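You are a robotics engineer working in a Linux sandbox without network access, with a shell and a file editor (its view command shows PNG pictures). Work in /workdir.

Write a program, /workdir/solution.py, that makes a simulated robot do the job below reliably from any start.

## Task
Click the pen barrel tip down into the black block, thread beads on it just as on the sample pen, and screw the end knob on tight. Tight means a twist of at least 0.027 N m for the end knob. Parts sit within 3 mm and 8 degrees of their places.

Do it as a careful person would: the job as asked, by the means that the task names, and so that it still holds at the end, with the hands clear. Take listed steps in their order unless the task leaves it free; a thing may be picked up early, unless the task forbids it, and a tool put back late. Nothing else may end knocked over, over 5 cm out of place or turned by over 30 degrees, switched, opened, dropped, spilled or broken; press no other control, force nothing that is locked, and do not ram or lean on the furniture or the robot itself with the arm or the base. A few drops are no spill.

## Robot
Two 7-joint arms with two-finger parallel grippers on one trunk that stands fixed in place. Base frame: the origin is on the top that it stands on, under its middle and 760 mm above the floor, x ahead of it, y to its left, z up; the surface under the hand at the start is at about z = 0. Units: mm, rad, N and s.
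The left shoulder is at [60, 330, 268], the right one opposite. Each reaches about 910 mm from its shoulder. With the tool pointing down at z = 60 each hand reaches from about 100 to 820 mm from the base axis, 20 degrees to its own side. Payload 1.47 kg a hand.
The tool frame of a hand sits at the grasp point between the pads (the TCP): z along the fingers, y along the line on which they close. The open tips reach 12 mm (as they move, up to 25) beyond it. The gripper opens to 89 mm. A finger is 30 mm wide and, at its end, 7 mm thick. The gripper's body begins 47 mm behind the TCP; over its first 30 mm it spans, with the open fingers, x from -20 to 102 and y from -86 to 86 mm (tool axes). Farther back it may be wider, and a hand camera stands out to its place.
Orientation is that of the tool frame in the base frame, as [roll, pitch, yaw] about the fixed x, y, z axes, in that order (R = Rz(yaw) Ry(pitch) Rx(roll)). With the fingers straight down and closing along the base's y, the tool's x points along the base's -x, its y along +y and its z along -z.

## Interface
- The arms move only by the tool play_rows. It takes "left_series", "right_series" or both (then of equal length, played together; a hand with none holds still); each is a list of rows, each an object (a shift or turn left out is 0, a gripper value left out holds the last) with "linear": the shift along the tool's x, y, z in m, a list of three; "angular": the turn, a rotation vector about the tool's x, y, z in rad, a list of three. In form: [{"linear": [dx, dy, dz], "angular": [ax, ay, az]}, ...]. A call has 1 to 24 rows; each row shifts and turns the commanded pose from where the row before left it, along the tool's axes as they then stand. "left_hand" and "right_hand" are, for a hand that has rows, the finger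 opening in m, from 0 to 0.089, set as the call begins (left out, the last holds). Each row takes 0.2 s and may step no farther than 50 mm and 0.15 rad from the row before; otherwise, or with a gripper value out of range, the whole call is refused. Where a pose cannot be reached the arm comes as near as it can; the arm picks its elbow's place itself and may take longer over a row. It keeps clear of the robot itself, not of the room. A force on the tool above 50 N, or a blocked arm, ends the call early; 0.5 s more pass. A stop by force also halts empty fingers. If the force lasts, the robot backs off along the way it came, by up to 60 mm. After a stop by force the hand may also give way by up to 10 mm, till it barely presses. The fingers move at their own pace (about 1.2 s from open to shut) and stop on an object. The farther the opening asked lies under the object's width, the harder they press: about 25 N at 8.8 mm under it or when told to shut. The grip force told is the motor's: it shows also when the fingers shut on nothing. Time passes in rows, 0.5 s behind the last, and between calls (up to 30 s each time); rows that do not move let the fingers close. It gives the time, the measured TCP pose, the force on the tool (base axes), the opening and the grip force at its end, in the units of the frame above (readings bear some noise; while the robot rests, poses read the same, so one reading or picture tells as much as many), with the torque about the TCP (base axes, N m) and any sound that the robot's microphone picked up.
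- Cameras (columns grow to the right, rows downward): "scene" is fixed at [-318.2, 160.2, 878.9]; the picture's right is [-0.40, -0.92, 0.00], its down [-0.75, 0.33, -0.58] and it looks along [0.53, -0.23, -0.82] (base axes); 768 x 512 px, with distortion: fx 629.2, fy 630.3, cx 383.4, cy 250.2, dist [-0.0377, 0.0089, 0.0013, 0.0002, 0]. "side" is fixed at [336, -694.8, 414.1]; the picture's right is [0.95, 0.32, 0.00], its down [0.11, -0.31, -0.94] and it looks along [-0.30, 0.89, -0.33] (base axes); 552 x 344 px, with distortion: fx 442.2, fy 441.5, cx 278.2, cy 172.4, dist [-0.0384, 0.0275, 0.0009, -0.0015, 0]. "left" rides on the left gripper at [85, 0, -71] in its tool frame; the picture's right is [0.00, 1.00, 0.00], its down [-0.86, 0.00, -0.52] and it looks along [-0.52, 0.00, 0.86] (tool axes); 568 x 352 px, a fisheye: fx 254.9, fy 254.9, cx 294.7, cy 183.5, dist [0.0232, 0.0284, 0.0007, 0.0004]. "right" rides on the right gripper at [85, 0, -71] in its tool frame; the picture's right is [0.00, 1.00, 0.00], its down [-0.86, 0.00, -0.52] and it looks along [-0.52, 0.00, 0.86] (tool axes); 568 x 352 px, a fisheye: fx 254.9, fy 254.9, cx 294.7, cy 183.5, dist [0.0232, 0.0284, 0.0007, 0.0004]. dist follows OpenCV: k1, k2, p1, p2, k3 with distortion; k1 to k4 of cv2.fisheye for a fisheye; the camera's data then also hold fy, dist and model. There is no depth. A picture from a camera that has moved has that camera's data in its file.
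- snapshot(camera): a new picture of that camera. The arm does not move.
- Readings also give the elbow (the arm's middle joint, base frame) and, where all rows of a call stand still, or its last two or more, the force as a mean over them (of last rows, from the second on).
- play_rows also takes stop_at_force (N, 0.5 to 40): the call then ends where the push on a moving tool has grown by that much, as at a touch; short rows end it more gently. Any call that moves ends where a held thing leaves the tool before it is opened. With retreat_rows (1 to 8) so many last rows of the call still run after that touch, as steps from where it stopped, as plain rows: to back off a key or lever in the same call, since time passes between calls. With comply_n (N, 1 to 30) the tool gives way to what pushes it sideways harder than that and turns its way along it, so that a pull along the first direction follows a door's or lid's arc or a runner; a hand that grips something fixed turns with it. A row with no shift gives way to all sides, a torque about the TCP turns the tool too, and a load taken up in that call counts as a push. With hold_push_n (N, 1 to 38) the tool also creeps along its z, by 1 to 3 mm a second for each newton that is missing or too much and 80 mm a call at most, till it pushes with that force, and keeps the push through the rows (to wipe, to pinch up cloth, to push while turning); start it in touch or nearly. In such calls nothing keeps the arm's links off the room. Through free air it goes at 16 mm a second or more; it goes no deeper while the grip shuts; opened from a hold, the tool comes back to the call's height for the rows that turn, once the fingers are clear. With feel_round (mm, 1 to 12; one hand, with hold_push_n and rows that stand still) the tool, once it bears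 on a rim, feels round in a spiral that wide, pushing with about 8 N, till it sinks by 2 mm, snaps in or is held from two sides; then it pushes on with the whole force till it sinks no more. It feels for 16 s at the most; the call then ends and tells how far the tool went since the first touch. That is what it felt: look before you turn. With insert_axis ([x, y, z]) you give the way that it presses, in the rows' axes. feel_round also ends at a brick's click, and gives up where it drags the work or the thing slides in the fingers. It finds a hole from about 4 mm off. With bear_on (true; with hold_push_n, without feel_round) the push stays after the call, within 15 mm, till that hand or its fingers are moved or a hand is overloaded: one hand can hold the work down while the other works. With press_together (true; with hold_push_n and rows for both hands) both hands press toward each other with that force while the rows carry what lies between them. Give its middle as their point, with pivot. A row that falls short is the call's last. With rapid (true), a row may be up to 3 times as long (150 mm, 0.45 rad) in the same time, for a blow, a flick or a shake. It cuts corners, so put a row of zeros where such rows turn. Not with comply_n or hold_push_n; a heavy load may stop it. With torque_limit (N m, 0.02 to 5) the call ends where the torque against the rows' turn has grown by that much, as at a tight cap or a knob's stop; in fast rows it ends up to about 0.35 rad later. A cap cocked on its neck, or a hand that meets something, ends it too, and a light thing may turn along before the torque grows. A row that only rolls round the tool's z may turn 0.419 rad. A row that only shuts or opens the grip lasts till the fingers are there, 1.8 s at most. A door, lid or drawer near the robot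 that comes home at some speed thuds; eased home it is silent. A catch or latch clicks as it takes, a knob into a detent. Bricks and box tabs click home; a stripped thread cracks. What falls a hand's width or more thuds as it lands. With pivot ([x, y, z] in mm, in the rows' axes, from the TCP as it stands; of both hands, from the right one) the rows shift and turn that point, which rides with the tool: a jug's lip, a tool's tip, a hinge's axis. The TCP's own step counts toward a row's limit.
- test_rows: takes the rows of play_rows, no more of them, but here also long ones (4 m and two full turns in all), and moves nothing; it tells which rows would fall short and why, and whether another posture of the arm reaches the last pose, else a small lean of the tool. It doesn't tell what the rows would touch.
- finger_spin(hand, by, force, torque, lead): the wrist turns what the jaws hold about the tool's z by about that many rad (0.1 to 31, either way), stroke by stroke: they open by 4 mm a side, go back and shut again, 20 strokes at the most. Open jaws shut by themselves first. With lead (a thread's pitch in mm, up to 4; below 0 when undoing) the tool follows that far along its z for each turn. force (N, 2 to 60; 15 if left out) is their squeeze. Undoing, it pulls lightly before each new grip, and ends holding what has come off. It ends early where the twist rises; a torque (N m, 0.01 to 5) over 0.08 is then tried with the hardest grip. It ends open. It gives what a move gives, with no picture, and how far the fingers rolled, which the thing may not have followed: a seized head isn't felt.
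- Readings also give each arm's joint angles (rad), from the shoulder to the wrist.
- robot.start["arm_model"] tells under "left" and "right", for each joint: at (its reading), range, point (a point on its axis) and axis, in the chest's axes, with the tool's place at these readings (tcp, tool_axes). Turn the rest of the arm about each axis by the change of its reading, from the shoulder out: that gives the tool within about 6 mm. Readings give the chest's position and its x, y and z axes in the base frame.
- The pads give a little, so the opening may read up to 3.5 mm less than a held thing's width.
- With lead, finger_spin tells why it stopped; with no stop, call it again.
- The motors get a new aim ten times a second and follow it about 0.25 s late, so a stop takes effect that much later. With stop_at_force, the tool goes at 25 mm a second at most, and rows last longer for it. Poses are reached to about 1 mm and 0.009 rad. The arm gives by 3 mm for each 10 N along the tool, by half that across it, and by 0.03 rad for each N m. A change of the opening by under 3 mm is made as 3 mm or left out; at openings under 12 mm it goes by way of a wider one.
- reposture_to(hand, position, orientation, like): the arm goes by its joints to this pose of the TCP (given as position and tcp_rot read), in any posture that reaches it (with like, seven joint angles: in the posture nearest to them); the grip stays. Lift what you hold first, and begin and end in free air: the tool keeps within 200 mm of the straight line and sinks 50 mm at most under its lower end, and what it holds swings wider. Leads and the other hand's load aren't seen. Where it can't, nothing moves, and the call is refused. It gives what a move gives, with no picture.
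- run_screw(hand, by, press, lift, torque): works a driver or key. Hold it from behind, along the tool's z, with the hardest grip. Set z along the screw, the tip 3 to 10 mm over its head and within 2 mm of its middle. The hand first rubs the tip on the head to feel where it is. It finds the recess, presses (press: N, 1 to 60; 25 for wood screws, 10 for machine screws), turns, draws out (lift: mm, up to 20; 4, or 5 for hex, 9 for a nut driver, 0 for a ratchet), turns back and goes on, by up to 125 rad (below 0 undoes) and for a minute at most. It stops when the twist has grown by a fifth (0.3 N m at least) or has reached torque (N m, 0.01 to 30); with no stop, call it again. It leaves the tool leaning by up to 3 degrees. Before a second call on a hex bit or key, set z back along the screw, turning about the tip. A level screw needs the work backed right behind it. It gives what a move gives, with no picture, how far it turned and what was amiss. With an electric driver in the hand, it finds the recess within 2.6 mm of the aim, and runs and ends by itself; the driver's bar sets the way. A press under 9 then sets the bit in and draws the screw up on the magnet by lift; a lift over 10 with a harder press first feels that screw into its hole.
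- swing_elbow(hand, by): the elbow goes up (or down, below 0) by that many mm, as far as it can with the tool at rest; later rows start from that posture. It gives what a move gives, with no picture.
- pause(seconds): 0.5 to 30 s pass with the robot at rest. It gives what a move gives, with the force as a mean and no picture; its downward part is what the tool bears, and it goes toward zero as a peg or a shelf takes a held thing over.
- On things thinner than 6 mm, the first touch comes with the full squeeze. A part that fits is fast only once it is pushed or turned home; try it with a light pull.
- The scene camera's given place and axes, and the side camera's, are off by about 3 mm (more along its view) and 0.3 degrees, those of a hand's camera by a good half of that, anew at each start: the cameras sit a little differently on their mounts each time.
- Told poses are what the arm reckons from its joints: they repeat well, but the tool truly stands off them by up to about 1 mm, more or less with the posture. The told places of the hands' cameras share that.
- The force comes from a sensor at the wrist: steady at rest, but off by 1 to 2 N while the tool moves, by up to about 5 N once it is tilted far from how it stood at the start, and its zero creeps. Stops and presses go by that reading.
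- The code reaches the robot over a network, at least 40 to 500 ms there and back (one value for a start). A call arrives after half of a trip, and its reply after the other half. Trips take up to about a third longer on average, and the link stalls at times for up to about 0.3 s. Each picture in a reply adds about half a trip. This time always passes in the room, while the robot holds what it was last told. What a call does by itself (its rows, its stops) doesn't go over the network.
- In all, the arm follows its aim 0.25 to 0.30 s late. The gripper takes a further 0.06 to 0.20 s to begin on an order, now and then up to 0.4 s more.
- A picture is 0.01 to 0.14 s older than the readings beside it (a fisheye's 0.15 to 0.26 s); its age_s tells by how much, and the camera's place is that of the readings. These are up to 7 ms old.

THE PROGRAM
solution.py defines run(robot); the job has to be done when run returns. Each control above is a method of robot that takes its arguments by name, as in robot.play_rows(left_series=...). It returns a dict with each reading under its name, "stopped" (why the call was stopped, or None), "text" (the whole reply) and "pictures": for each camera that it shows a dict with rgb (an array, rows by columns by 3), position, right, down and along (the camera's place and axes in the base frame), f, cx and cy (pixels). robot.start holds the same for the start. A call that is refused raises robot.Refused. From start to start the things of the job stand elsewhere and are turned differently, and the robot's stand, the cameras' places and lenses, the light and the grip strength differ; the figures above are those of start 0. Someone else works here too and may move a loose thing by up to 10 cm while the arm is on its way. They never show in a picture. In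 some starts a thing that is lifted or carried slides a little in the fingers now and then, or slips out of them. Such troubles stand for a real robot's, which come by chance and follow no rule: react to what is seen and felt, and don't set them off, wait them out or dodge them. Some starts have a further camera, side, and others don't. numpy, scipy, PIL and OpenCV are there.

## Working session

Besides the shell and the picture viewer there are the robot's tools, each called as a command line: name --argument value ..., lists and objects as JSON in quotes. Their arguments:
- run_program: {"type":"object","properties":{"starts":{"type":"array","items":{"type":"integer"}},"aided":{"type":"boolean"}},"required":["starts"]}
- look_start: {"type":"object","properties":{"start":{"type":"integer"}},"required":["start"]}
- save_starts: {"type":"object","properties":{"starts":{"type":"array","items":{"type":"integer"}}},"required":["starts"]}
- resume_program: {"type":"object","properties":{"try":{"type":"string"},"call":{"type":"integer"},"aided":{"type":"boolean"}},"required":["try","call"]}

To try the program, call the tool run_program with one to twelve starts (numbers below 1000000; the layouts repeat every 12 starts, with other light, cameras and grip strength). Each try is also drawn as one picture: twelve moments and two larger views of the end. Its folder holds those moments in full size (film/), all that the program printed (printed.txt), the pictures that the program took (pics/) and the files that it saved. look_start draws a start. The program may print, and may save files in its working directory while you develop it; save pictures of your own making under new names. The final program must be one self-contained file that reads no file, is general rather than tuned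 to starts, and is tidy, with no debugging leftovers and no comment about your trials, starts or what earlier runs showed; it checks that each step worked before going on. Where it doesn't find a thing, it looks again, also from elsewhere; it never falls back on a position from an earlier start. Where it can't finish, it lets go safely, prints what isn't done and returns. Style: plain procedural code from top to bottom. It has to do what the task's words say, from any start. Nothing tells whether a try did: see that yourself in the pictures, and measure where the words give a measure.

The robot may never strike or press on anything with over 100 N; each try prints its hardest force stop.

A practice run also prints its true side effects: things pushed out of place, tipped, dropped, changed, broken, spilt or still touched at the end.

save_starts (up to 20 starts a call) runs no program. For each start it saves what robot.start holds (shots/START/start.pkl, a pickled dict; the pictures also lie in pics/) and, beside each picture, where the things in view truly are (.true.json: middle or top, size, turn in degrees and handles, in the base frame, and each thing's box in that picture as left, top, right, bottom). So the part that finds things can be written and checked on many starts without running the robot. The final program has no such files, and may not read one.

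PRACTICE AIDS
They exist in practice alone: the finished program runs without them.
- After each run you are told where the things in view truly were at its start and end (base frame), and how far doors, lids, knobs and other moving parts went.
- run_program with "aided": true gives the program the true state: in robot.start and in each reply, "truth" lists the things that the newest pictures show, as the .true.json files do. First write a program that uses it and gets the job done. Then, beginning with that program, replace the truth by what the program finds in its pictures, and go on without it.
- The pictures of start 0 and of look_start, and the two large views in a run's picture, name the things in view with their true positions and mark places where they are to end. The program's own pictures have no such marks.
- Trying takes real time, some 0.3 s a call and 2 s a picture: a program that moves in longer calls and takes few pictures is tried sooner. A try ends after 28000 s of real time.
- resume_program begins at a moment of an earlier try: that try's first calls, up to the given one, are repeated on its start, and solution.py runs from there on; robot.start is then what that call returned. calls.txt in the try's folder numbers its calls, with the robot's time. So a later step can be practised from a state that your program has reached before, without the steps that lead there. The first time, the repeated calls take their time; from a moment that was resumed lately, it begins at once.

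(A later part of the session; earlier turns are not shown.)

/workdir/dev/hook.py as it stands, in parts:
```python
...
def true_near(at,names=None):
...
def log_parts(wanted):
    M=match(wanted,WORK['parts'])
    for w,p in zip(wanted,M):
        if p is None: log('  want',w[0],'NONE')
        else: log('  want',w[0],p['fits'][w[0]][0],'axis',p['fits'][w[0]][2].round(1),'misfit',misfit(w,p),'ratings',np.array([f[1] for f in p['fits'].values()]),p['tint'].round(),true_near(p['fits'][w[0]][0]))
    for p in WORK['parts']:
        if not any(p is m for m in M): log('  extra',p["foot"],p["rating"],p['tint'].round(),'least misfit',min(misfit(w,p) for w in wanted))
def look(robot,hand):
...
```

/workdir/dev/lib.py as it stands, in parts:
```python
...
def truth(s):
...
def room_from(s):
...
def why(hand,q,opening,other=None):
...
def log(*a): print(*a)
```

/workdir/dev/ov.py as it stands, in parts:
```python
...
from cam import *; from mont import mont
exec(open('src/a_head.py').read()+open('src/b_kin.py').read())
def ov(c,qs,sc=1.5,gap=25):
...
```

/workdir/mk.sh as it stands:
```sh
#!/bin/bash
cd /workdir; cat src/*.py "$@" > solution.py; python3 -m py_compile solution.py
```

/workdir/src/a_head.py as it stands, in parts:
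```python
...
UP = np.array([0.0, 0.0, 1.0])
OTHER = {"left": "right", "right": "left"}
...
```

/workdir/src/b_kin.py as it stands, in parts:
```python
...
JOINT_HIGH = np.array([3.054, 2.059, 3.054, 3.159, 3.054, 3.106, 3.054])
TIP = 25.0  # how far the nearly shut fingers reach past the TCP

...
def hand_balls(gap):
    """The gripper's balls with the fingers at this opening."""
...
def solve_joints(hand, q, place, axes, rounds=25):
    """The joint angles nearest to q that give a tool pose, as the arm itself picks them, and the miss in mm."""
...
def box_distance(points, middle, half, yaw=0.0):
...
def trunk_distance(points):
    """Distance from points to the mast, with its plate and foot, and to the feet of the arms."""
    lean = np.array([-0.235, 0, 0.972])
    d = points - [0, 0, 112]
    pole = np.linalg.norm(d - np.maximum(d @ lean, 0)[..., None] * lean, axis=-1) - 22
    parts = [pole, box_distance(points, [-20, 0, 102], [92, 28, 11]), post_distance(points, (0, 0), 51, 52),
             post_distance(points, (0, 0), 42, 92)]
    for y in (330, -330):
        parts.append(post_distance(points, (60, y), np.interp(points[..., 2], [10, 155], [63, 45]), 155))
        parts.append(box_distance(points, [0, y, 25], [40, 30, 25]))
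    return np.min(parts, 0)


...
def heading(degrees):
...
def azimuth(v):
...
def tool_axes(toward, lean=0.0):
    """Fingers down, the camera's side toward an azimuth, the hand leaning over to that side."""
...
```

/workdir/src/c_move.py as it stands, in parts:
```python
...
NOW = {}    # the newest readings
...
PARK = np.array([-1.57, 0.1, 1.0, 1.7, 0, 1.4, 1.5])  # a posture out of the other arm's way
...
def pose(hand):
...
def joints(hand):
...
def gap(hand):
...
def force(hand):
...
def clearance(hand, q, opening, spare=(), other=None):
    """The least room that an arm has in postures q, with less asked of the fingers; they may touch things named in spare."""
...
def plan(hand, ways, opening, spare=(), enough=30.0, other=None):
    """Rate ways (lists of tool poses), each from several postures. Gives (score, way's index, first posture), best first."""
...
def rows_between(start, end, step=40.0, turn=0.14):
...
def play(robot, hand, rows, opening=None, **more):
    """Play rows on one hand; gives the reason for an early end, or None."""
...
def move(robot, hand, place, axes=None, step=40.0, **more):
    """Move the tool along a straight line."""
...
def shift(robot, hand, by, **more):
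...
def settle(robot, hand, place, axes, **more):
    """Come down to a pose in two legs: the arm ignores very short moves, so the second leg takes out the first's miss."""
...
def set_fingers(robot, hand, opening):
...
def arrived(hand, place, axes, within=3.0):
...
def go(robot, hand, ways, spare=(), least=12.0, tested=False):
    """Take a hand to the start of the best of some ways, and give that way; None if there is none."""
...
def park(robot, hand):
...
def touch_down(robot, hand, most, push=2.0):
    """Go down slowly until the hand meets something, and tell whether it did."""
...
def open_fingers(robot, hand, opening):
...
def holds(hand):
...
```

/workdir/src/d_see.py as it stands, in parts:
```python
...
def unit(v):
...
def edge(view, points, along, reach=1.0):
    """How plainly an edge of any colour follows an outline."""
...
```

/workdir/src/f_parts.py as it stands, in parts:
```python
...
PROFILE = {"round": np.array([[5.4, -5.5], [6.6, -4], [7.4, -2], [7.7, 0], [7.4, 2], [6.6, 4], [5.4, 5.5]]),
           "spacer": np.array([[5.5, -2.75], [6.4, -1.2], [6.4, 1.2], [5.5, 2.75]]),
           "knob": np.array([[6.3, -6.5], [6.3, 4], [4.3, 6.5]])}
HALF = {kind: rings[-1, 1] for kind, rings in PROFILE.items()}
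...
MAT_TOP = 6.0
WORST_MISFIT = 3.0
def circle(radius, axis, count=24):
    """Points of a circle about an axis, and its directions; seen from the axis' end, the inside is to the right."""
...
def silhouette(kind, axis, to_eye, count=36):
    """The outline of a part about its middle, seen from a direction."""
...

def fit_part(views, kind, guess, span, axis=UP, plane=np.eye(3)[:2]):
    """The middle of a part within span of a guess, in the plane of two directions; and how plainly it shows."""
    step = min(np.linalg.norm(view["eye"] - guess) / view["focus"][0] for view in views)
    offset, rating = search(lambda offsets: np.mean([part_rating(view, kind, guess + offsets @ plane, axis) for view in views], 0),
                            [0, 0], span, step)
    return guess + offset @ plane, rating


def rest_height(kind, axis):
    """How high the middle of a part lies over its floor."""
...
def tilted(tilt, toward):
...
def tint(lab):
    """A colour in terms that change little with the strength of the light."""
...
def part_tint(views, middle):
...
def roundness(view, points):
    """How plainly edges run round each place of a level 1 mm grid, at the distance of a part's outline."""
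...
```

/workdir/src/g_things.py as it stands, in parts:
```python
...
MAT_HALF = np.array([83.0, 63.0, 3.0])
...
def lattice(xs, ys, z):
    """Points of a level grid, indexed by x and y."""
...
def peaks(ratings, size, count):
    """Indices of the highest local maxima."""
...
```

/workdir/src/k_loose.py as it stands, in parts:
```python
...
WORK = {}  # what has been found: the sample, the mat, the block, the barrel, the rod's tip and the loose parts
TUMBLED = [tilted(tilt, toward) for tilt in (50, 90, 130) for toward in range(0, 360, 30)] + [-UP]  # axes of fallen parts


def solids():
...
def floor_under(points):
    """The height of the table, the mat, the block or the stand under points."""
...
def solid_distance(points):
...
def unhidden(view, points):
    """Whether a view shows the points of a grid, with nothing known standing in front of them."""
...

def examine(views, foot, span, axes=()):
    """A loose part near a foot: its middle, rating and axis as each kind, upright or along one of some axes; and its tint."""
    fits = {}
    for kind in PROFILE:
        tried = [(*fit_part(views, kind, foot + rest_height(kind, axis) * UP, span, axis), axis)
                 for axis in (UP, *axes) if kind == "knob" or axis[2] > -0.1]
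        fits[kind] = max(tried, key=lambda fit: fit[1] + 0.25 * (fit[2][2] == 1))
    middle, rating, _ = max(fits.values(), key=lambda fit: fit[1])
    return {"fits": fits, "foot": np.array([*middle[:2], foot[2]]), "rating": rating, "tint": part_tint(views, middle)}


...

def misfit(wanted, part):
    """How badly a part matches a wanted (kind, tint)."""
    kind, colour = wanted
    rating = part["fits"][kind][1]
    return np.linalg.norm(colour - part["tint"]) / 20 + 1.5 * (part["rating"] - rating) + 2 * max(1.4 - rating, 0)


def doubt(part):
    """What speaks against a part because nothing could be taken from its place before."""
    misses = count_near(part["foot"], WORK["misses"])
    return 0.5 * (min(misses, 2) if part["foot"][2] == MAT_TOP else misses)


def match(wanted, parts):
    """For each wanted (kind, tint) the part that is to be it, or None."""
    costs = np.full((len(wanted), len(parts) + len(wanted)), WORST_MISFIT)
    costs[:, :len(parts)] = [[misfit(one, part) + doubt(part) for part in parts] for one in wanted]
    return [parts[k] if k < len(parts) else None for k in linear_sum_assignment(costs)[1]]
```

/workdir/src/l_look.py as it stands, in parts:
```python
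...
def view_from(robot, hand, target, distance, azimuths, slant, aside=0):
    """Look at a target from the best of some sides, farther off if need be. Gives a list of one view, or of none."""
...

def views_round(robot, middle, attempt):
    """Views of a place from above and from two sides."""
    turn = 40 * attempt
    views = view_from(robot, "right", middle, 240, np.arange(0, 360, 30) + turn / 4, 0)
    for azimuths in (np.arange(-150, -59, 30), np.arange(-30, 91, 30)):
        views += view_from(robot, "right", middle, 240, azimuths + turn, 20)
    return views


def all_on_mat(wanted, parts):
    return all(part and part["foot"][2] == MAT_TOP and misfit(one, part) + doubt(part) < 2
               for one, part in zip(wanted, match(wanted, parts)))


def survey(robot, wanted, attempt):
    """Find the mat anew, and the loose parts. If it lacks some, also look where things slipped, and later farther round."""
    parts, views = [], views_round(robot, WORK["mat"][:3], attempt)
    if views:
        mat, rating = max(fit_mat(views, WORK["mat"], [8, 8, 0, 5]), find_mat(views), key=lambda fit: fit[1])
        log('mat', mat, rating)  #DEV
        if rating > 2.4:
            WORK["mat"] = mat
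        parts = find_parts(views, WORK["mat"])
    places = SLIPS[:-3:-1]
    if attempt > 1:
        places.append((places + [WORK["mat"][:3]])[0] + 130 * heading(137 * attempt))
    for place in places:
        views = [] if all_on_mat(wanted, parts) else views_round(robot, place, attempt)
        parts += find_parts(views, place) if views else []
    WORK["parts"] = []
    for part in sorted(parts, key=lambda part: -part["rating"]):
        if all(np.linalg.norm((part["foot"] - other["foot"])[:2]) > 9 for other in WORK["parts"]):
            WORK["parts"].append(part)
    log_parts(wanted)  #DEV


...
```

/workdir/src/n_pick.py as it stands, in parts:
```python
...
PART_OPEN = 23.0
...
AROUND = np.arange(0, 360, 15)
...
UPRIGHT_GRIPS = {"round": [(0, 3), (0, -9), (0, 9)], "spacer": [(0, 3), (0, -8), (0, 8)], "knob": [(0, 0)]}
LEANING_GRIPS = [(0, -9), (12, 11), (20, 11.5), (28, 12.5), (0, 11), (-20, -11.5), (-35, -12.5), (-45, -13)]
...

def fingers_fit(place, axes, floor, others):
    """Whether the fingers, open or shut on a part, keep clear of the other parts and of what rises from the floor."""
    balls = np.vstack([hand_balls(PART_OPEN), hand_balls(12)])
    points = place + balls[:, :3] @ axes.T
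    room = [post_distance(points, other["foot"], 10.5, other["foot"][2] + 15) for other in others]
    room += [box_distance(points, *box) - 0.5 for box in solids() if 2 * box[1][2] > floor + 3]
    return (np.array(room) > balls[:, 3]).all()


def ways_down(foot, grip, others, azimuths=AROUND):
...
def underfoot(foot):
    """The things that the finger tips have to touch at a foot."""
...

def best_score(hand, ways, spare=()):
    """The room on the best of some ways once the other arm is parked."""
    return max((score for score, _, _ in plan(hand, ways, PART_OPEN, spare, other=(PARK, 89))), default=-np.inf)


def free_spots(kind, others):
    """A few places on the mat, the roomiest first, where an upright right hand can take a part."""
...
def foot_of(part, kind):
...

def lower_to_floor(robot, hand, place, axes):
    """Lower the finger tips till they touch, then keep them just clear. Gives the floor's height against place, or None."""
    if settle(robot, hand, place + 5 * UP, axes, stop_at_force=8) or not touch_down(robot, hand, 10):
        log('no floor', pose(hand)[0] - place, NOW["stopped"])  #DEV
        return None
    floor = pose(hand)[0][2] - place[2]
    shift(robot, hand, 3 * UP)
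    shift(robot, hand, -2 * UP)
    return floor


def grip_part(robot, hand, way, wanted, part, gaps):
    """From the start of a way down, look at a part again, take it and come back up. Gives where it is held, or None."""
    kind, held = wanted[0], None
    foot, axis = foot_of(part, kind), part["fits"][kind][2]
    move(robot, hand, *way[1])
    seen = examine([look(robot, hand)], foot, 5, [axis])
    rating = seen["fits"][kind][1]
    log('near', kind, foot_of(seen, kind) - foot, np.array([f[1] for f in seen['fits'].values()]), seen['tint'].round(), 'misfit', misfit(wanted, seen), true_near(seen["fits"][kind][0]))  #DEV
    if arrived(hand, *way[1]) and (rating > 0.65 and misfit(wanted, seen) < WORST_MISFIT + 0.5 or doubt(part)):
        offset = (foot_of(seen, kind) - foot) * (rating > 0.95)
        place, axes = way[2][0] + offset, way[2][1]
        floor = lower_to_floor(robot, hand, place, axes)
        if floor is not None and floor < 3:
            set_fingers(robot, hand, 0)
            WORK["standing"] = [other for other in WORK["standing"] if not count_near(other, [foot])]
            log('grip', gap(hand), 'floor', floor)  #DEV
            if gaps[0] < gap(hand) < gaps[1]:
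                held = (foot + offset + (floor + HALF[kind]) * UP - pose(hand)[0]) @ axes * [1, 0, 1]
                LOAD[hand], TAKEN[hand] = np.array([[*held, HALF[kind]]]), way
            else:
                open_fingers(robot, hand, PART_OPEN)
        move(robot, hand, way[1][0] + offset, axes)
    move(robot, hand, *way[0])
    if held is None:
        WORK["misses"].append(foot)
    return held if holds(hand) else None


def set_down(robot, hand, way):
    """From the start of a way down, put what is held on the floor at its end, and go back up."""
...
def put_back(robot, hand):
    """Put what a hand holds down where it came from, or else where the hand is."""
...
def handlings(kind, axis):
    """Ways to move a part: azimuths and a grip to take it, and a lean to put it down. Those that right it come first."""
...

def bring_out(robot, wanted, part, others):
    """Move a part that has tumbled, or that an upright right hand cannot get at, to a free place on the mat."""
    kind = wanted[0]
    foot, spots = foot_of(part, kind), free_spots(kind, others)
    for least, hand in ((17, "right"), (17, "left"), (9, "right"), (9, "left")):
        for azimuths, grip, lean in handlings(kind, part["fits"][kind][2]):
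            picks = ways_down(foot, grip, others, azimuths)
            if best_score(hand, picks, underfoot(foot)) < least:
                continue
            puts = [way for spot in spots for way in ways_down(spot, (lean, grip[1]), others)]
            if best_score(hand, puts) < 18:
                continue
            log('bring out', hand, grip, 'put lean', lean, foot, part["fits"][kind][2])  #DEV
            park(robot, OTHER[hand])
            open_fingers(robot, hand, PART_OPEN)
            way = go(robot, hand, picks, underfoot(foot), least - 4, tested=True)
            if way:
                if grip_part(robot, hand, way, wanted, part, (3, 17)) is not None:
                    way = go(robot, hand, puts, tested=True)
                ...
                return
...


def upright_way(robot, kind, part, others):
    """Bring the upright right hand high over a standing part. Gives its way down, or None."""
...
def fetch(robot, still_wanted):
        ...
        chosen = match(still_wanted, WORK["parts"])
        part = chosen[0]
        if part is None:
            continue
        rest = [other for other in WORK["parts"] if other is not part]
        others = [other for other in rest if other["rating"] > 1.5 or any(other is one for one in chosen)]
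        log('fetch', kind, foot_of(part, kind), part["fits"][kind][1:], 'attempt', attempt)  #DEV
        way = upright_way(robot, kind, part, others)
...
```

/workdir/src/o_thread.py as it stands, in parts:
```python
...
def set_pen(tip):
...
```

View /workdir/v/a.png

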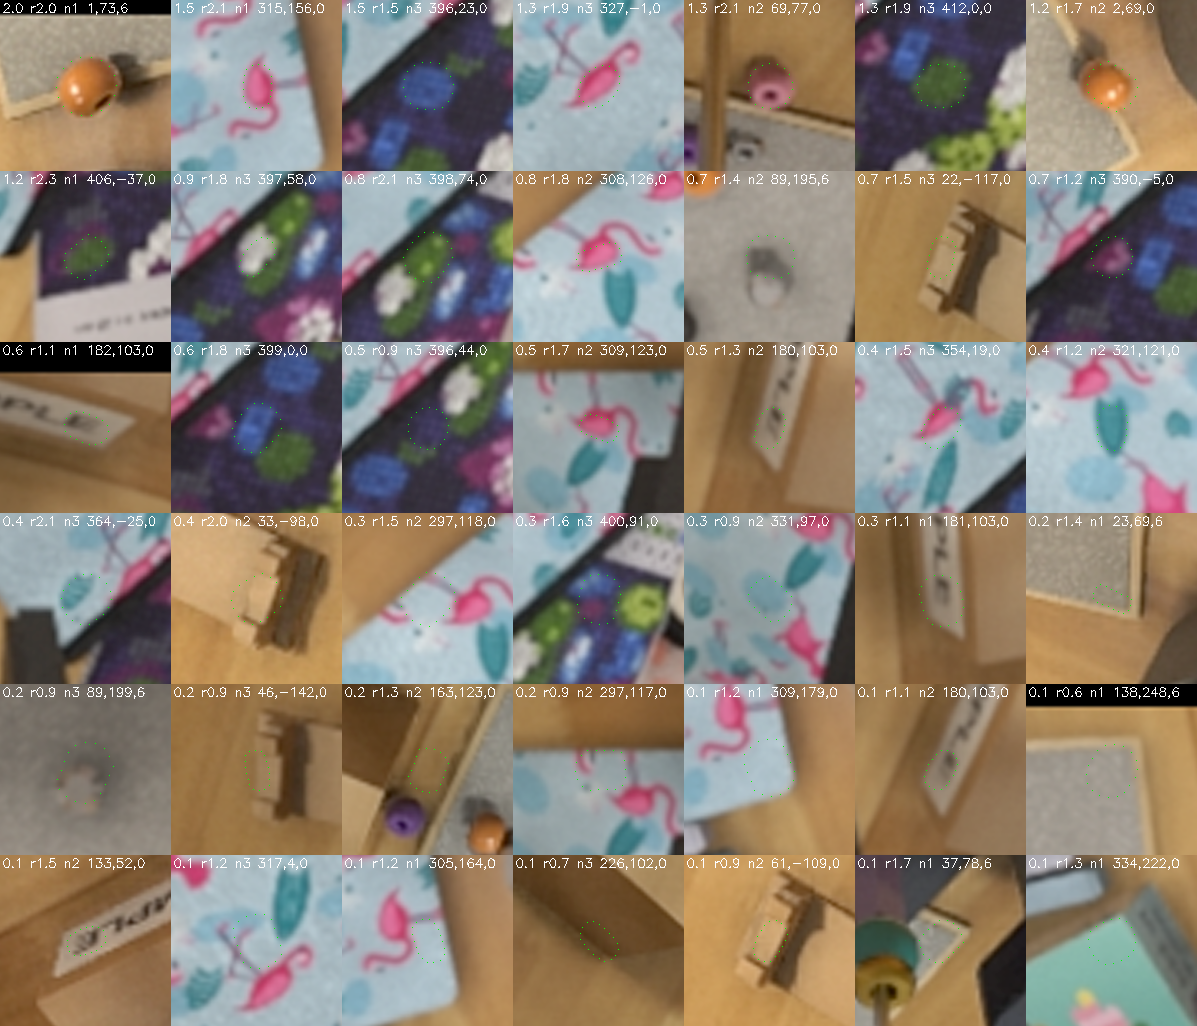

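```bash
cd /workdir && cp -r src v/src_030 && python3 - <<'E'
import re
def sub(f,a,b):
    s=open(f).read();assert s.count(a)==1,(f,a,s.count(a));open(f,'w').write(s.replace(a,b))
sub('src/b_kin.py','np.interp(points[..., 2], [10, 155], [63, 45]), 155))','np.interp(points[..., 2], *ARM_FOOT), 155))')
sub('src/b_kin.py','TIP = 25.0  #','ARM_FOOT = [10, 30, 70, 100, 155], [63, 65, 65, 52, 45]  # heights, and the radius to keep out of at each\nTIP = 25.0  #')
sub('src/f_parts.py','''def fit_part(views''','''def closed_outline(view, kind, middle, axis):
    """How plainly the faintest stretches of a part's outline show; corners and edges of larger things fail this."""
    points, along = silhouette(kind, axis, unit(view["eye"] - middle))
    steps = edge(view, (middle + points)[:, None], along[:, None])
    return np.percentile(ndimage.uniform_filter1d(steps, 5, mode="wrap"), [10, 25]).mean()


def fit_part(views''')
s=open('src/k_loose.py').read()
i=s.index('def examine(');j=s.index('def misfit(')
s=s[:i]+'''def on_felt(points, margin=8):
    return box_distance(points * [1, 1, 0], WORK["mat"][:3] * [1, 1, 0], MAT_HALF - [margin, margin, 0], WORK["mat"][3]) < 0


def examine(views, foot, span, axes=()):
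    """A loose part near a foot: its middle, rating and axis as each kind, upright or along one of some axes; and its tint."""
    fits = {}
    for kind in PROFILE:
        tried = [(*fit_part(views, kind, foot + rest_height(kind, axis) * UP, span, axis), axis)
                 for axis in (UP, *axes) if kind == "knob" or axis[2] > -0.1]
        fits[kind] = max(tried, key=lambda fit: fit[1] + 0.25 * (fit[2][2] == 1))
    kind = max(fits, key=lambda kind: fits[kind][1])
    middle, rating, axis = fits[kind]
    return {"fits": fits, "foot": np.array([*middle[:2], foot[2]]), "rating": rating, "tint": part_tint(views, middle),
            "closed": np.mean([closed_outline(view, kind, middle, axis) for view in views]),
            "laid out": axis[2] == 1 and on_felt(middle)}


def count_near(foot, feet, within=5):
    return sum(np.linalg.norm((foot - other)[:2]) < within for other in feet)


def may_have_fallen(foot):
    return "standing" in WORK and not count_near(foot, WORK["standing"], 12)


def find_parts(views, middle, half=140):
    """The loose parts within half of a place, in x and y."""
    ratings = 0
    for height in (3, 7):
        points = lattice(middle[0] + np.arange(-half, half), middle[1] + np.arange(-half, half), height)
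        points[..., 2] += floor_under(points)
        sights = [unhidden(view, points) for view in views]
        total = sum(roundness(view, points) * sight for view, sight in zip(views, sights))
        ratings = np.maximum(ratings, total / np.maximum(sum(sights), 1.5))
    ratings *= (solid_distance(points) > 4) & (points[..., 0] < WORK["sample"][0] + FREE_BEHIND_SAMPLE)
    parts = []
    for i in peaks(ratings, 13, 22):
        seeing, foot = [view for view, sight in zip(views, sights) if sight[i]], points[i] - 7 * UP
        if seeing and ratings[i] > 0.45:
            part = examine(seeing, foot, 3)
            if may_have_fallen(part["foot"]) and part["closed"] > -0.4:
                part = examine(seeing, foot, 3, TUMBLED)
            if part["rating"] > 0.55 and (part["laid out"] or part["closed"] > 0.1):
                parts.append(part)
    return parts


'''+s[j:]
i=s.index('def doubt(');j=s.index('def match(')
s=s[:i]+'''def doubt(part):
    """What speaks against a part: that nothing could be taken from its place before, or a broken outline at an odd place."""
    misses = count_near(part["foot"], WORK["misses"])
    return 0.5 * min(misses, 2) if part["laid out"] else 0.5 * misses + 1.5 * max(0.7 - part["closed"], 0)


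'''+s[j:]
s=s.replace('''  # axes of fallen parts
''','''  # axes of fallen parts
FREE_BEHIND_SAMPLE = 80.0  # farther back the table is full of other things
''')
open('src/k_loose.py','w').write(s)

sub('src/l_look.py','''def views_round(robot, middle, attempt):
    """Views of a place from above and from two sides."""
    turn = 40 * attempt
    views = view_from(robot, "right", middle, 240, np.arange(0, 360, 30) + turn / 4, 0)
    for azimuths in (np.arange(-150, -59, 30), np.arange(-30, 91, 30)):
        views += view_from(robot, "right", middle, 240, azimuths + turn, 20)
    return views
''','''def views_round(robot, middle, attempt, distance=240):
    """Views of a place from above and from two sides."""
    turn = 40 * attempt
    views = view_from(robot, "right", middle, distance, np.arange(0, 360, 30) + turn / 4, 0)
    for azimuths in (np.arange(-150, -59, 30) + turn, np.arange(-30, 91, 30) + turn):
        free = [toward for toward in azimuths
                if solid_distance(middle + np.outer(np.arange(20, 200, 10), tilted(20, toward))).min() > 4]
        views += view_from(robot, "right", middle, distance, free or azimuths, 20)
    return views


def look_closer(robot, foot, attempt):
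    """The part at a foot as seen from near by, or None."""
    views = views_round(robot, foot, attempt, 160)
    parts = [part for part in (find_parts(views, foot, 20) if views else []) if count_near(foot, [part["foot"]], 9)]
    return max(parts, key=lambda part: part["rating"], default=None)
''')
sub('src/l_look.py','part and part["foot"][2] == MAT_TOP and misfit','part and part["laid out"] and misfit')
sub('src/l_look.py','''        if all(np.linalg.norm((part["foot"] - other["foot"])[:2]) > 9 for other in WORK["parts"]):''','''        if not count_near(part["foot"], [other["foot"] for other in WORK["parts"]], 9):''')

s=open('src/n_pick.py').read()
s=s.replace('''def fingers_fit(place, axes, floor, others):
    """Whether the fingers, open or shut on a part, keep clear of the other parts and of what rises from the floor."""
    balls = np.vstack([hand_balls(PART_OPEN), hand_balls(12)])
''','''def fingers_fit(place, axes, floor, others, openings=(PART_OPEN, 12)):
    """Whether the fingers at these openings keep clear of the other parts and of what rises from the floor."""
    balls = np.vstack([hand_balls(opening) for opening in openings])
''')
s=s.replace('''def best_score(hand, ways, spare=()):''','''def best_score(hand, ways, spare=(), opening=PART_OPEN):''').replace('plan(hand, ways, PART_OPEN, spare, other=(PARK, 89))','plan(hand, ways, opening, spare, other=(PARK, 89))')
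s=s.replace('''    if arrived(hand, *way[1]) and (rating > 0.65 and misfit(wanted, seen) < WORST_MISFIT + 0.5 or doubt(part)):''','''    plain = rating > 0.65 and misfit(wanted, seen) < WORST_MISFIT + 0.5
    if arrived(hand, *way[1]) and (plain or count_near(foot, WORK["misses"])):''')
s=s.replace('''            WORK["standing"] = [other for other in WORK["standing"] if not count_near(other, [foot])]
''','''            disturb(foot)
''')
s=s.replace('''def lower_to_floor(''','''def disturb(foot):
    """Note that the part at a foot no longer stands as it was laid out."""
    WORK["standing"] = [other for other in WORK["standing"] if not count_near(other, [foot], 12)]


def lower_to_floor(''')
i=s.index('def bring_out(');j=s.index('def upright_way(')
s=s[:i]+'''def carry_out(robot, hand, least, wanted, part, others):
    """Carry a part to a free place on the mat, righting it if need be. Tells whether the hand got at it."""
    kind = wanted[0]
    foot, spots = foot_of(part, kind), free_spots(kind, others)
    for azimuths, grip, lean in handlings(kind, part["fits"][kind][2]):
        picks = ways_down(foot, grip, others, azimuths)
        if best_score(hand, picks, underfoot(foot)) < least:
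            continue
        puts = [way for spot in spots for way in ways_down(spot, (lean, grip[1]), others)]
        if best_score(hand, puts) < 18:
            continue
        log('carry out', hand, grip, 'put lean', lean, foot, part["fits"][kind][2])  #DEV
        park(robot, OTHER[hand])
        open_fingers(robot, hand, PART_OPEN)
        way = go(robot, hand, picks, underfoot(foot), least - 4, tested=True)
        if way:
            if grip_part(robot, hand, way, wanted, part, (3, 17)) is not None:
                way = go(robot, hand, puts, tested=True)
                if way and holds(hand):
                    log('put', way[2][0] + way[2][1] @ [grip[1], 0, TIP])  #DEV
                    set_down(robot, hand, way)
                elif holds(hand):
                    put_back(robot, hand)
            return True
    return False


def openness(foot):
    """How much room a hand has over a foot."""
    return np.minimum(solid_distance(foot + np.outer([20, 60, 100, 140], UP)), 80).mean()


def draws(foot, others):
    """The shifts that slide a part along its floor, past the other parts, to where there is more room; the best first."""
    found = []
    for by in [length * heading(toward) for length in (32, 20) for toward in AROUND]:
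        path = foot + np.outer([0.3, 0.6, 1], by)
        level = (floor_under(path[-1] + circle(11, UP, 8)[0]) == foot[2]).all() and (floor_under(path) == foot[2]).all()
        if level and not any(count_near(other["foot"], path, 21) for other in others) and openness(foot + by) > openness(foot) + 6:
            found.append(by)
    return sorted(found, key=lambda by: -openness(foot + by))


def rake_ways(top, floor, by, others):
    """Ways that set the shut fingers, leaning over sideways, with one edge on the top of a part and draw it along."""
    ways = []
    for toward in AROUND:
        out = heading(toward)
        roll = Rotation.from_rotvec(np.radians(36) * heading(toward + 90)).as_matrix()
        for axes in (roll @ tool_axes(toward + 90), roll @ tool_axes(toward - 90)):
            place = top + 1.5 * out - 7 * roll @ out - (TIP - 2.5) * axes[:, 2]
            if all(fingers_fit(place + part * by, axes, floor, others, [0]) for part in (0, 0.5, 1)):
                ways.append([(place + way, axes) for way in (250 * UP + 70 * out, 25 * UP + 20 * out, 0, by)])
    return ways


def rake_out(robot, hand, least, wanted, part, others):
    """Draw a part that is too close to something for the fingers away from there. Tells whether the hand got at it."""
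    kind = wanted[0]
    foot = foot_of(part, kind)
    for by in draws(foot, others)[:8]:
        ways = rake_ways(foot + 2 * rest_height(kind, part["fits"][kind][2]) * UP, foot[2], by, others)
        if best_score(hand, ways, underfoot(foot), 0) < least:
            continue
        log('rake', hand, foot, by)  #DEV
        park(robot, OTHER[hand])
        set_fingers(robot, hand, 0)
        way = go(robot, hand, ways, underfoot(foot), least - 4, tested=True)
        if way:
            place, axes = way[2]
            move(robot, hand, *way[1])
            if not settle(robot, hand, place + 5 * UP, axes, stop_at_force=8):
                touch_down(robot, hand, 8, 3)
                rows = [{}] * 4 + rows_between(way[2], way[3], step=2)
                play(robot, hand, rows, hold_push_n=4, insert_axis=(-UP @ axes).tolist())
                log('raked', pose(hand)[0] - place, force(hand), NOW["stopped"])  #DEV
                disturb(foot)
            shift(robot, hand, way[1][0] - place)
            move(robot, hand, *way[0])
            return True
    return False


def bring_out(robot, wanted, part, others):
    """Move a part that has tumbled, or that an upright right hand cannot get at, to a better place."""
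    for least, hand in ((17, "right"), (17, "left"), (9, "right"), (9, "left")):
        if carry_out(robot, hand, least, wanted, part, others) or rake_out(robot, hand, least, wanted, part, others):
            return
    log('no handling', part["foot"])  #DEV
    WORK["misses"].append(part["foot"])


'''+s[j:]
s=s.replace('''        others = [other for other in rest if other["rating"] > 1.5 or any(other is one for one in chosen)]
''','''        others = [other for other in rest if other["closed"] > 0.8 or any(other is one for one in chosen)]
        if may_have_fallen(part["foot"]):
            part = look_closer(robot, part["foot"], attempt)
            log('closer', chosen[0]["foot"], part and (part["fits"][kind], misfit(wanted, part), part["closed"], true_near(part["fits"][kind][0])))  #DEV
            if part is None or misfit(wanted, part) > WORST_MISFIT:
                WORK["misses"] += 2 * [chosen[0]["foot"]]
                continue
''')
open('src/n_pick.py','w').write(s)
sub('dev/hook.py',"""log('  extra',p["foot"],p["rating"],""","""log('  extra',p["foot"],p["rating"],'closed',p['closed'],""")
E
./mk.sh dev/hook.py
cat > v/t2.py <<'E'
exec(open('/workdir/dev/lib.py').read())
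NOW.update({'left_joint angles':PARK,'right_joint angles':PARK,'left_finger_gap':89,'right_finger_gap':23})
order=[0,1,2,3,4,5,6,7,8]
for s in range(12):
    b,bar,beads,knob=room_from(s);set_pen(np.array([*b['centre'][:2],181.]))
    c=np.mean([t['centre'] for t in beads+[knob]],0);bb=[t for t in truth(s) if t['name']=='bead board']
    WORK['mat']=np.array([*bb[0]['centre'][:2],6,bb[0]['yaw']]) if bb else np.array([c[0],c[1],6,beads[0]['yaw']])
    out=[]
    for t in beads+[knob]:
        kind={'round bead':'round','spacer bead':'spacer','end knob':'knob'}[t['name']]
        foot=np.array([*t['centre'][:2],6.]);others=[{'foot':np.array([*o['centre'][:2],6.])} for o in beads+[knob] if o is not t]
        up=max(best_score('right',ways_down(foot,g,others)) for g in UPRIGHT_GRIPS[kind])
        if up>=13: continue
        le=max(best_score('right',ways_down(foot,g,others)) for g in LEANING_GRIPS)
        D=draws(foot,others)[:8];rk=[(round(best_score('right',rake_ways(foot+2*HALF[kind]*UP,6,by,others),(),0),0),by[:2].round().tolist()) for by in D[:3]]
        print(s,bool(bb),kind,foot[:2],'upright %.0f lean %.0f'%(up,le),'rake',[(float(a),b) for a,b in rk],flush=True)
E
python3 v/t2.py
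```

```text
0 False round [ 85. 243.] upright -18 lean 11 rake [(16.0, [16.0, -28.0]), (16.0, [23.0, -23.0]), (16.0, [28.0, -16.0])]
0 False spacer [ 42. 246.] upright -16 lean 5 rake [(-inf, [16.0, -28.0]), (12.0, [23.0, -23.0]), (-inf, [-5.0, -19.0])]
1 False round [ 82. 233.] upright -7 lean 17 rake [(25.0, [23.0, -23.0]), (7.0, [-16.0, -28.0]), (25.0, [28.0, -16.0])]
1 False spacer [ 39. 231.] upright -1 lean 20 rake [(-1.0, [23.0, -23.0]), (-inf, [-5.0, -19.0]), (-inf, [-0.0, -20.0])]
2 False round [61. 84.] upright 12 lean 27 rake [(-17.0, [-16.0, 28.0]), (26.0, [-5.0, 19.0]), (26.0, [0.0, 20.0])]
2 False spacer [-24.  92.] upright -4 lean 28 rake [(25.0, [0.0, 32.0]), (25.0, [8.0, 31.0]), (25.0, [16.0, 28.0])]
2 False spacer [19. 88.] upright 13 lean 22 rake [(25.0, [23.0, 23.0]), (-50.0, [-16.0, 28.0]), (25.0, [28.0, 16.0])]
3 False round [ 20. 219.] upright 12 lean 28 rake [(12.0, [-23.0, -23.0]), (13.0, [-16.0, -28.0]), (3.0, [-28.0, -16.0])]
3 False spacer [-25.  93.] upright -4 lean 28 rake [(24.0, [-8.0, 31.0]), (24.0, [0.0, 32.0]), (24.0, [8.0, 31.0])]
4 False round [ 32. 230.] upright 0 lean 20 rake [(28.0, [-8.0, -31.0]), (28.0, [-16.0, -28.0]), (28.0, [-5.0, -19.0])]
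5 False spacer [-39.  92.] upright -14 lean 28 rake [(26.0, [0.0, 32.0]), (25.0, [8.0, 31.0]), (25.0, [16.0, 28.0])]
5 False spacer [ 4. 89.] upright 8 lean 21 rake [(-38.0, [-16.0, 28.0]), (25.0, [23.0, 23.0]), (25.0, [-23.0, 23.0])]
6 False round [ 71. 237.] upright -9 lean 11 rake [(20.0, [16.0, -28.0]), (20.0, [23.0, -23.0]), (15.0, [-23.0, -23.0])]
6 False spacer [ 29. 245.] upright -15 lean 9 rake [(8.0, [16.0, -28.0]), (-inf, [-5.0, -19.0]), (-inf, [-10.0, -17.0])]
7 False spacer [-18.  91.] upright -0 lean 24 rake [(25.0, [-8.0, 31.0]), (25.0, [0.0, 32.0]), (25.0, [8.0, 31.0])]
8 False round [ 28. 222.] upright 7 lean 26 rake [(25.0, [-16.0, -28.0]), (22.0, [-23.0, -23.0]), (28.0, [-5.0, -19.0])]
8 False spacer [-5. 93.] upright 10 lean 23 rake [(24.0, [0.0, 32.0]), (25.0, [-8.0, 31.0]), (24.0, [8.0, 31.0])]
9 False round [ 40. 218.] upright 13 lean 27 rake [(22.0, [-8.0, -31.0]), (22.0, [-16.0, -28.0]), (22.0, [-23.0, -23.0])]
9 False spacer [29. 85.] upright 11 lean 21 rake [(23.0, [8.0, 31.0]), (25.0, [16.0, 28.0]), (23.0, [0.0, 32.0])]
10 False round [ 19. 220.] upright 11 lean 28 rake [(18.0, [-23.0, -23.0]), (18.0, [-16.0, -28.0]), (28.0, [-5.0, -19.0])]
10 False spacer [ 3. 88.] upright 7 lean 20 rake [(25.0, [0.0, 32.0]), (25.0, [8.0, 31.0]), (25.0, [-8.0, 31.0])]
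11 False round [ 25. 232.] upright -2 lean 20 rake [(25.0, [-16.0, -28.0]), (23.0, [-23.0, -23.0]), (25.0, [-5.0, -19.0])]
```

```bash
cd /workdir && python3 - <<'E'
def sub(f,a,b):
    s=open(f).read();assert s.count(a)==1,(f,a,s.count(a));open(f,'w').write(s.replace(a,b))
sub('src/n_pick.py','''        part = chosen[0]
        if part is None:
            continue
''','''        alike = [part for one, part in zip(still_wanted, chosen)
                 if part and one[0] == kind and np.linalg.norm(one[1] - wanted[1]) < 12]
        if not alike:
            continue
        part = max(alike, key=lambda part: openness(part["foot"]) - 40 * doubt(part))
        foot = part["foot"]
''')
sub('src/n_pick.py','''        if may_have_fallen(part["foot"]):
            part = look_closer(robot, part["foot"], attempt)
            log('closer', chosen[0]["foot"],''','''        if may_have_fallen(foot):
            part = look_closer(robot, foot, attempt)
            log('closer', foot,''')
sub('src/n_pick.py','2 * [chosen[0]["foot"]]','2 * [foot]')
E
cat > v/t2.py <<'E'
exec(open('/workdir/dev/lib.py').read())
NOW.update({'left_joint angles':PARK,'right_joint angles':PARK,'left_finger_gap':89,'right_finger_gap':23})
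for s,mat in ((0,[80,180,6,86]),(6,[59,175,6,79])):
    b,bar,beads,knob=room_from(s);set_pen(np.array([*b['centre'][:2],181.]));WORK['mat']=np.array(mat,float)
    foot=np.array([*beads[5]['centre'][:2],6.]);others=[{'foot':np.array([*o['centre'][:2],6.])} for o in (knob,beads[4])]
    print(foot,others)
    for by in draws(foot,others)[:8]:
        ways=rake_ways(foot+5.5*UP,6,by,others);P=plan('right',ways,0,other=(PARK,89))
        if not P: print(by,'none');continue
        sc,w,q=P[0];way=ways[w];Q=[]
        for p,a in way: q,_=solve_joints('right',q,p,a);Q.append(q)
        end=foot+by
        print(by[:2],'%.1f'%sc,'toward %.0f'%azimuth(-way[0][1][:,2]),[why('right',q,0) for q in Q[1:]],'then upright %.0f lean %.0f'%(max(best_score('right',ways_down(end,g,others)) for g in UPRIGHT_GRIPS['spacer']),max(best_score('right',ways_down(end,g,others)) for g in LEANING_GRIPS)))
E
python3 v/t2.py | cut -c1-330
```

```text
[ 42. 246.   6.] [{'foot': array([ 82., 201.,   6.])}, {'foot': array([118., 114.,   6.])}]
[ -8.28 -30.91] 15.4 toward -90 [{'trunk': (4, 6, 26), 'pen': (19, 5, 24)}, {'trunk': (5, 6, 26), 'pen': (14, 5, 24)}, {'trunk': (-10, 6, 26), 'pen': (14, 5, 24)}] then upright 15 lean 28
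[ -0. -32.] 14.9 toward -90 [{'trunk': (4, 6, 26), 'pen': (19, 5, 24)}, {'trunk': (5, 6, 26), 'pen': (14, 5, 24)}, {'trunk': (-2, 6, 26), 'pen': (6, 5, 24)}] then upright 15 lean 28
[  8.28 -30.91] 13.6 toward -90 [{'trunk': (-17, 6, 26)}, {'trunk': (-12, 6, 26)}, {'trunk': (-16, 6, 26), 'pen': (19, 5, 24)}] then upright 13 lean 28
[ 16.   -27.71] 11.0 toward -150 [{'trunk': (19, 7, 24)}, {'trunk': (5, 7, 24)}, {}] then upright 3 lean 27
[ 22.63 -22.63] 11.7 toward -60 [{'trunk': (21, 7, 34)}, {'trunk': (6, 7, 34)}, {'trunk': (28, 7, 34), 'pen': (15, 5, 24)}] then upright -2 lean 22
[ -5.18 -19.32] 15.4 toward -90 [{'trunk': (4, 6, 26), 'pen': (19, 5, 24)}, {'trunk': (5, 6, 26), 'pen': (14, 5, 24)}, {'trunk': (-6, 6, 26), 'pen': (12, 5, 24)}] then upright 3 lean 22
[ -0. -20.] 15.4 toward -90 [{'trunk': (4, 6, 26), 'pen': (19, 5, 24)}, {'trunk': (5, 6, 26), 'pen': (14, 5, 24)}, {'trunk': (-1, 6, 26), 'pen': (7, 5, 24)}] then upright 4 lean 22
[-10.   -17.32] 15.4 toward -90 [{'trunk': (4, 6, 26), 'pen': (19, 5, 24)}, {'trunk': (5, 6, 26), 'pen': (14, 5, 24)}, {'trunk': (-10, 6, 26), 'pen': (17, 5, 24)}] then upright 1 lean 21
[ 29. 245.   6.] [{'foot': array([ 63., 196.,   6.])}, {'foot': array([ 89., 105.,   6.])}]
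[ -8.28 -30.91] 14.8 toward -45 [{'trunk': (19, 7, 34)}, {'trunk': (10, 7, 34), 'pen': (22, 5, 24)}, {'pen': (18, 5, 24)}] then upright 16 lean 28
[ -0. -32.] 12.8 toward -90 [{'trunk': (-20, 6, 26), 'pen': (-4, 5, 24)}, {'trunk': (-15, 6, 26), 'pen': (-22, 5, 24)}, {'trunk': (-26, 6, 26), 'pen': (-24, 5, 24)}] then upright 16 lean 28
[  8.28 -30.91] 16.7 toward -90 [{'trunk': (-20, 6, 26), 'pen': (-4, 5, 24)}, {'trunk': (-15, 6, 26), 'pen': (-22, 5, 24)}, {'trunk': (-18, 6, 26), 'pen': (-29, 5, 24)}] then upright 6 lean 28
[ 16.   -27.71] 7.7 toward -45 [{'trunk': (19, 7, 34)}, {'trunk': (10, 7, 34), 'pen': (22, 5, 24)}, {'sample': (18, 6, 30), 'pen': (10, 5, 24)}] then upright 3 lean 26
[ -5.18 -19.32] 16.8 toward -90 [{'trunk': (-20, 6, 26), 'pen': (-4, 5, 24)}, {'trunk': (-15, 6, 26), 'pen': (-22, 5, 24)}, {'trunk': (-29, 6, 26), 'pen': (-21, 5, 24)}] then upright 4 lean 26
[-10.   -17.32] 16.8 toward -90 [{'trunk': (-20, 6, 26), 'pen': (-4, 5, 24)}, {'trunk': (-15, 6, 26), 'pen': (-22, 5, 24)}, {'trunk': (-33, 6, 26), 'pen': (-17, 5, 24)}] then upright 3 lean 24
[ -0. -20.] 16.8 toward -90 [{'trunk': (-20, 6, 26), 'pen': (-4, 5, 24)}, {'trunk': (-15, 6, 26), 'pen': (-22, 5, 24)}, {'trunk': (-25, 6, 26), 'pen': (-26, 5, 24)}] then upright 4 lean 25
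[ 22.63 -22.63] 12.2 toward -60 [{'trunk': (21, 5, 24)}, {'trunk': (10, 7, 34)}, {'trunk': (21, 5, 24)}] then upright -2 lean 24
```

```bash
cd /workdir && cat >> dev/hook.py <<'E'
real_move=move
def move(robot,hand,place,axes=None,step=40.0,**more):
    q=joints(hand);p0,a0=pose(hand);a1=a0 if axes is None else axes;n=int(np.linalg.norm(place-p0)/30)+1
    out=real_move(robot,hand,place,axes,step,**more)
    if n>2 and not out:
        turn=Rotation.from_matrix(a0.T@a1).as_rotvec()
        for k in np.arange(1,n+1)/n: q,_=solve_joints(hand,q,p0+k*(place-p0),a0@Rotation.from_rotvec(k*turn).as_matrix(),3)
        d=np.abs(q-joints(hand)).max()
        if d>0.05: log('drift %.2f'%d,'room %.0f for %.0f'%(clearance(hand,joints(hand),gap(hand)),clearance(hand,q,gap(hand))),sys._getframe(1).f_code.co_name,joints(hand))
    return out
E
./mk.sh dev/hook.py
```

```text
(no output)
```

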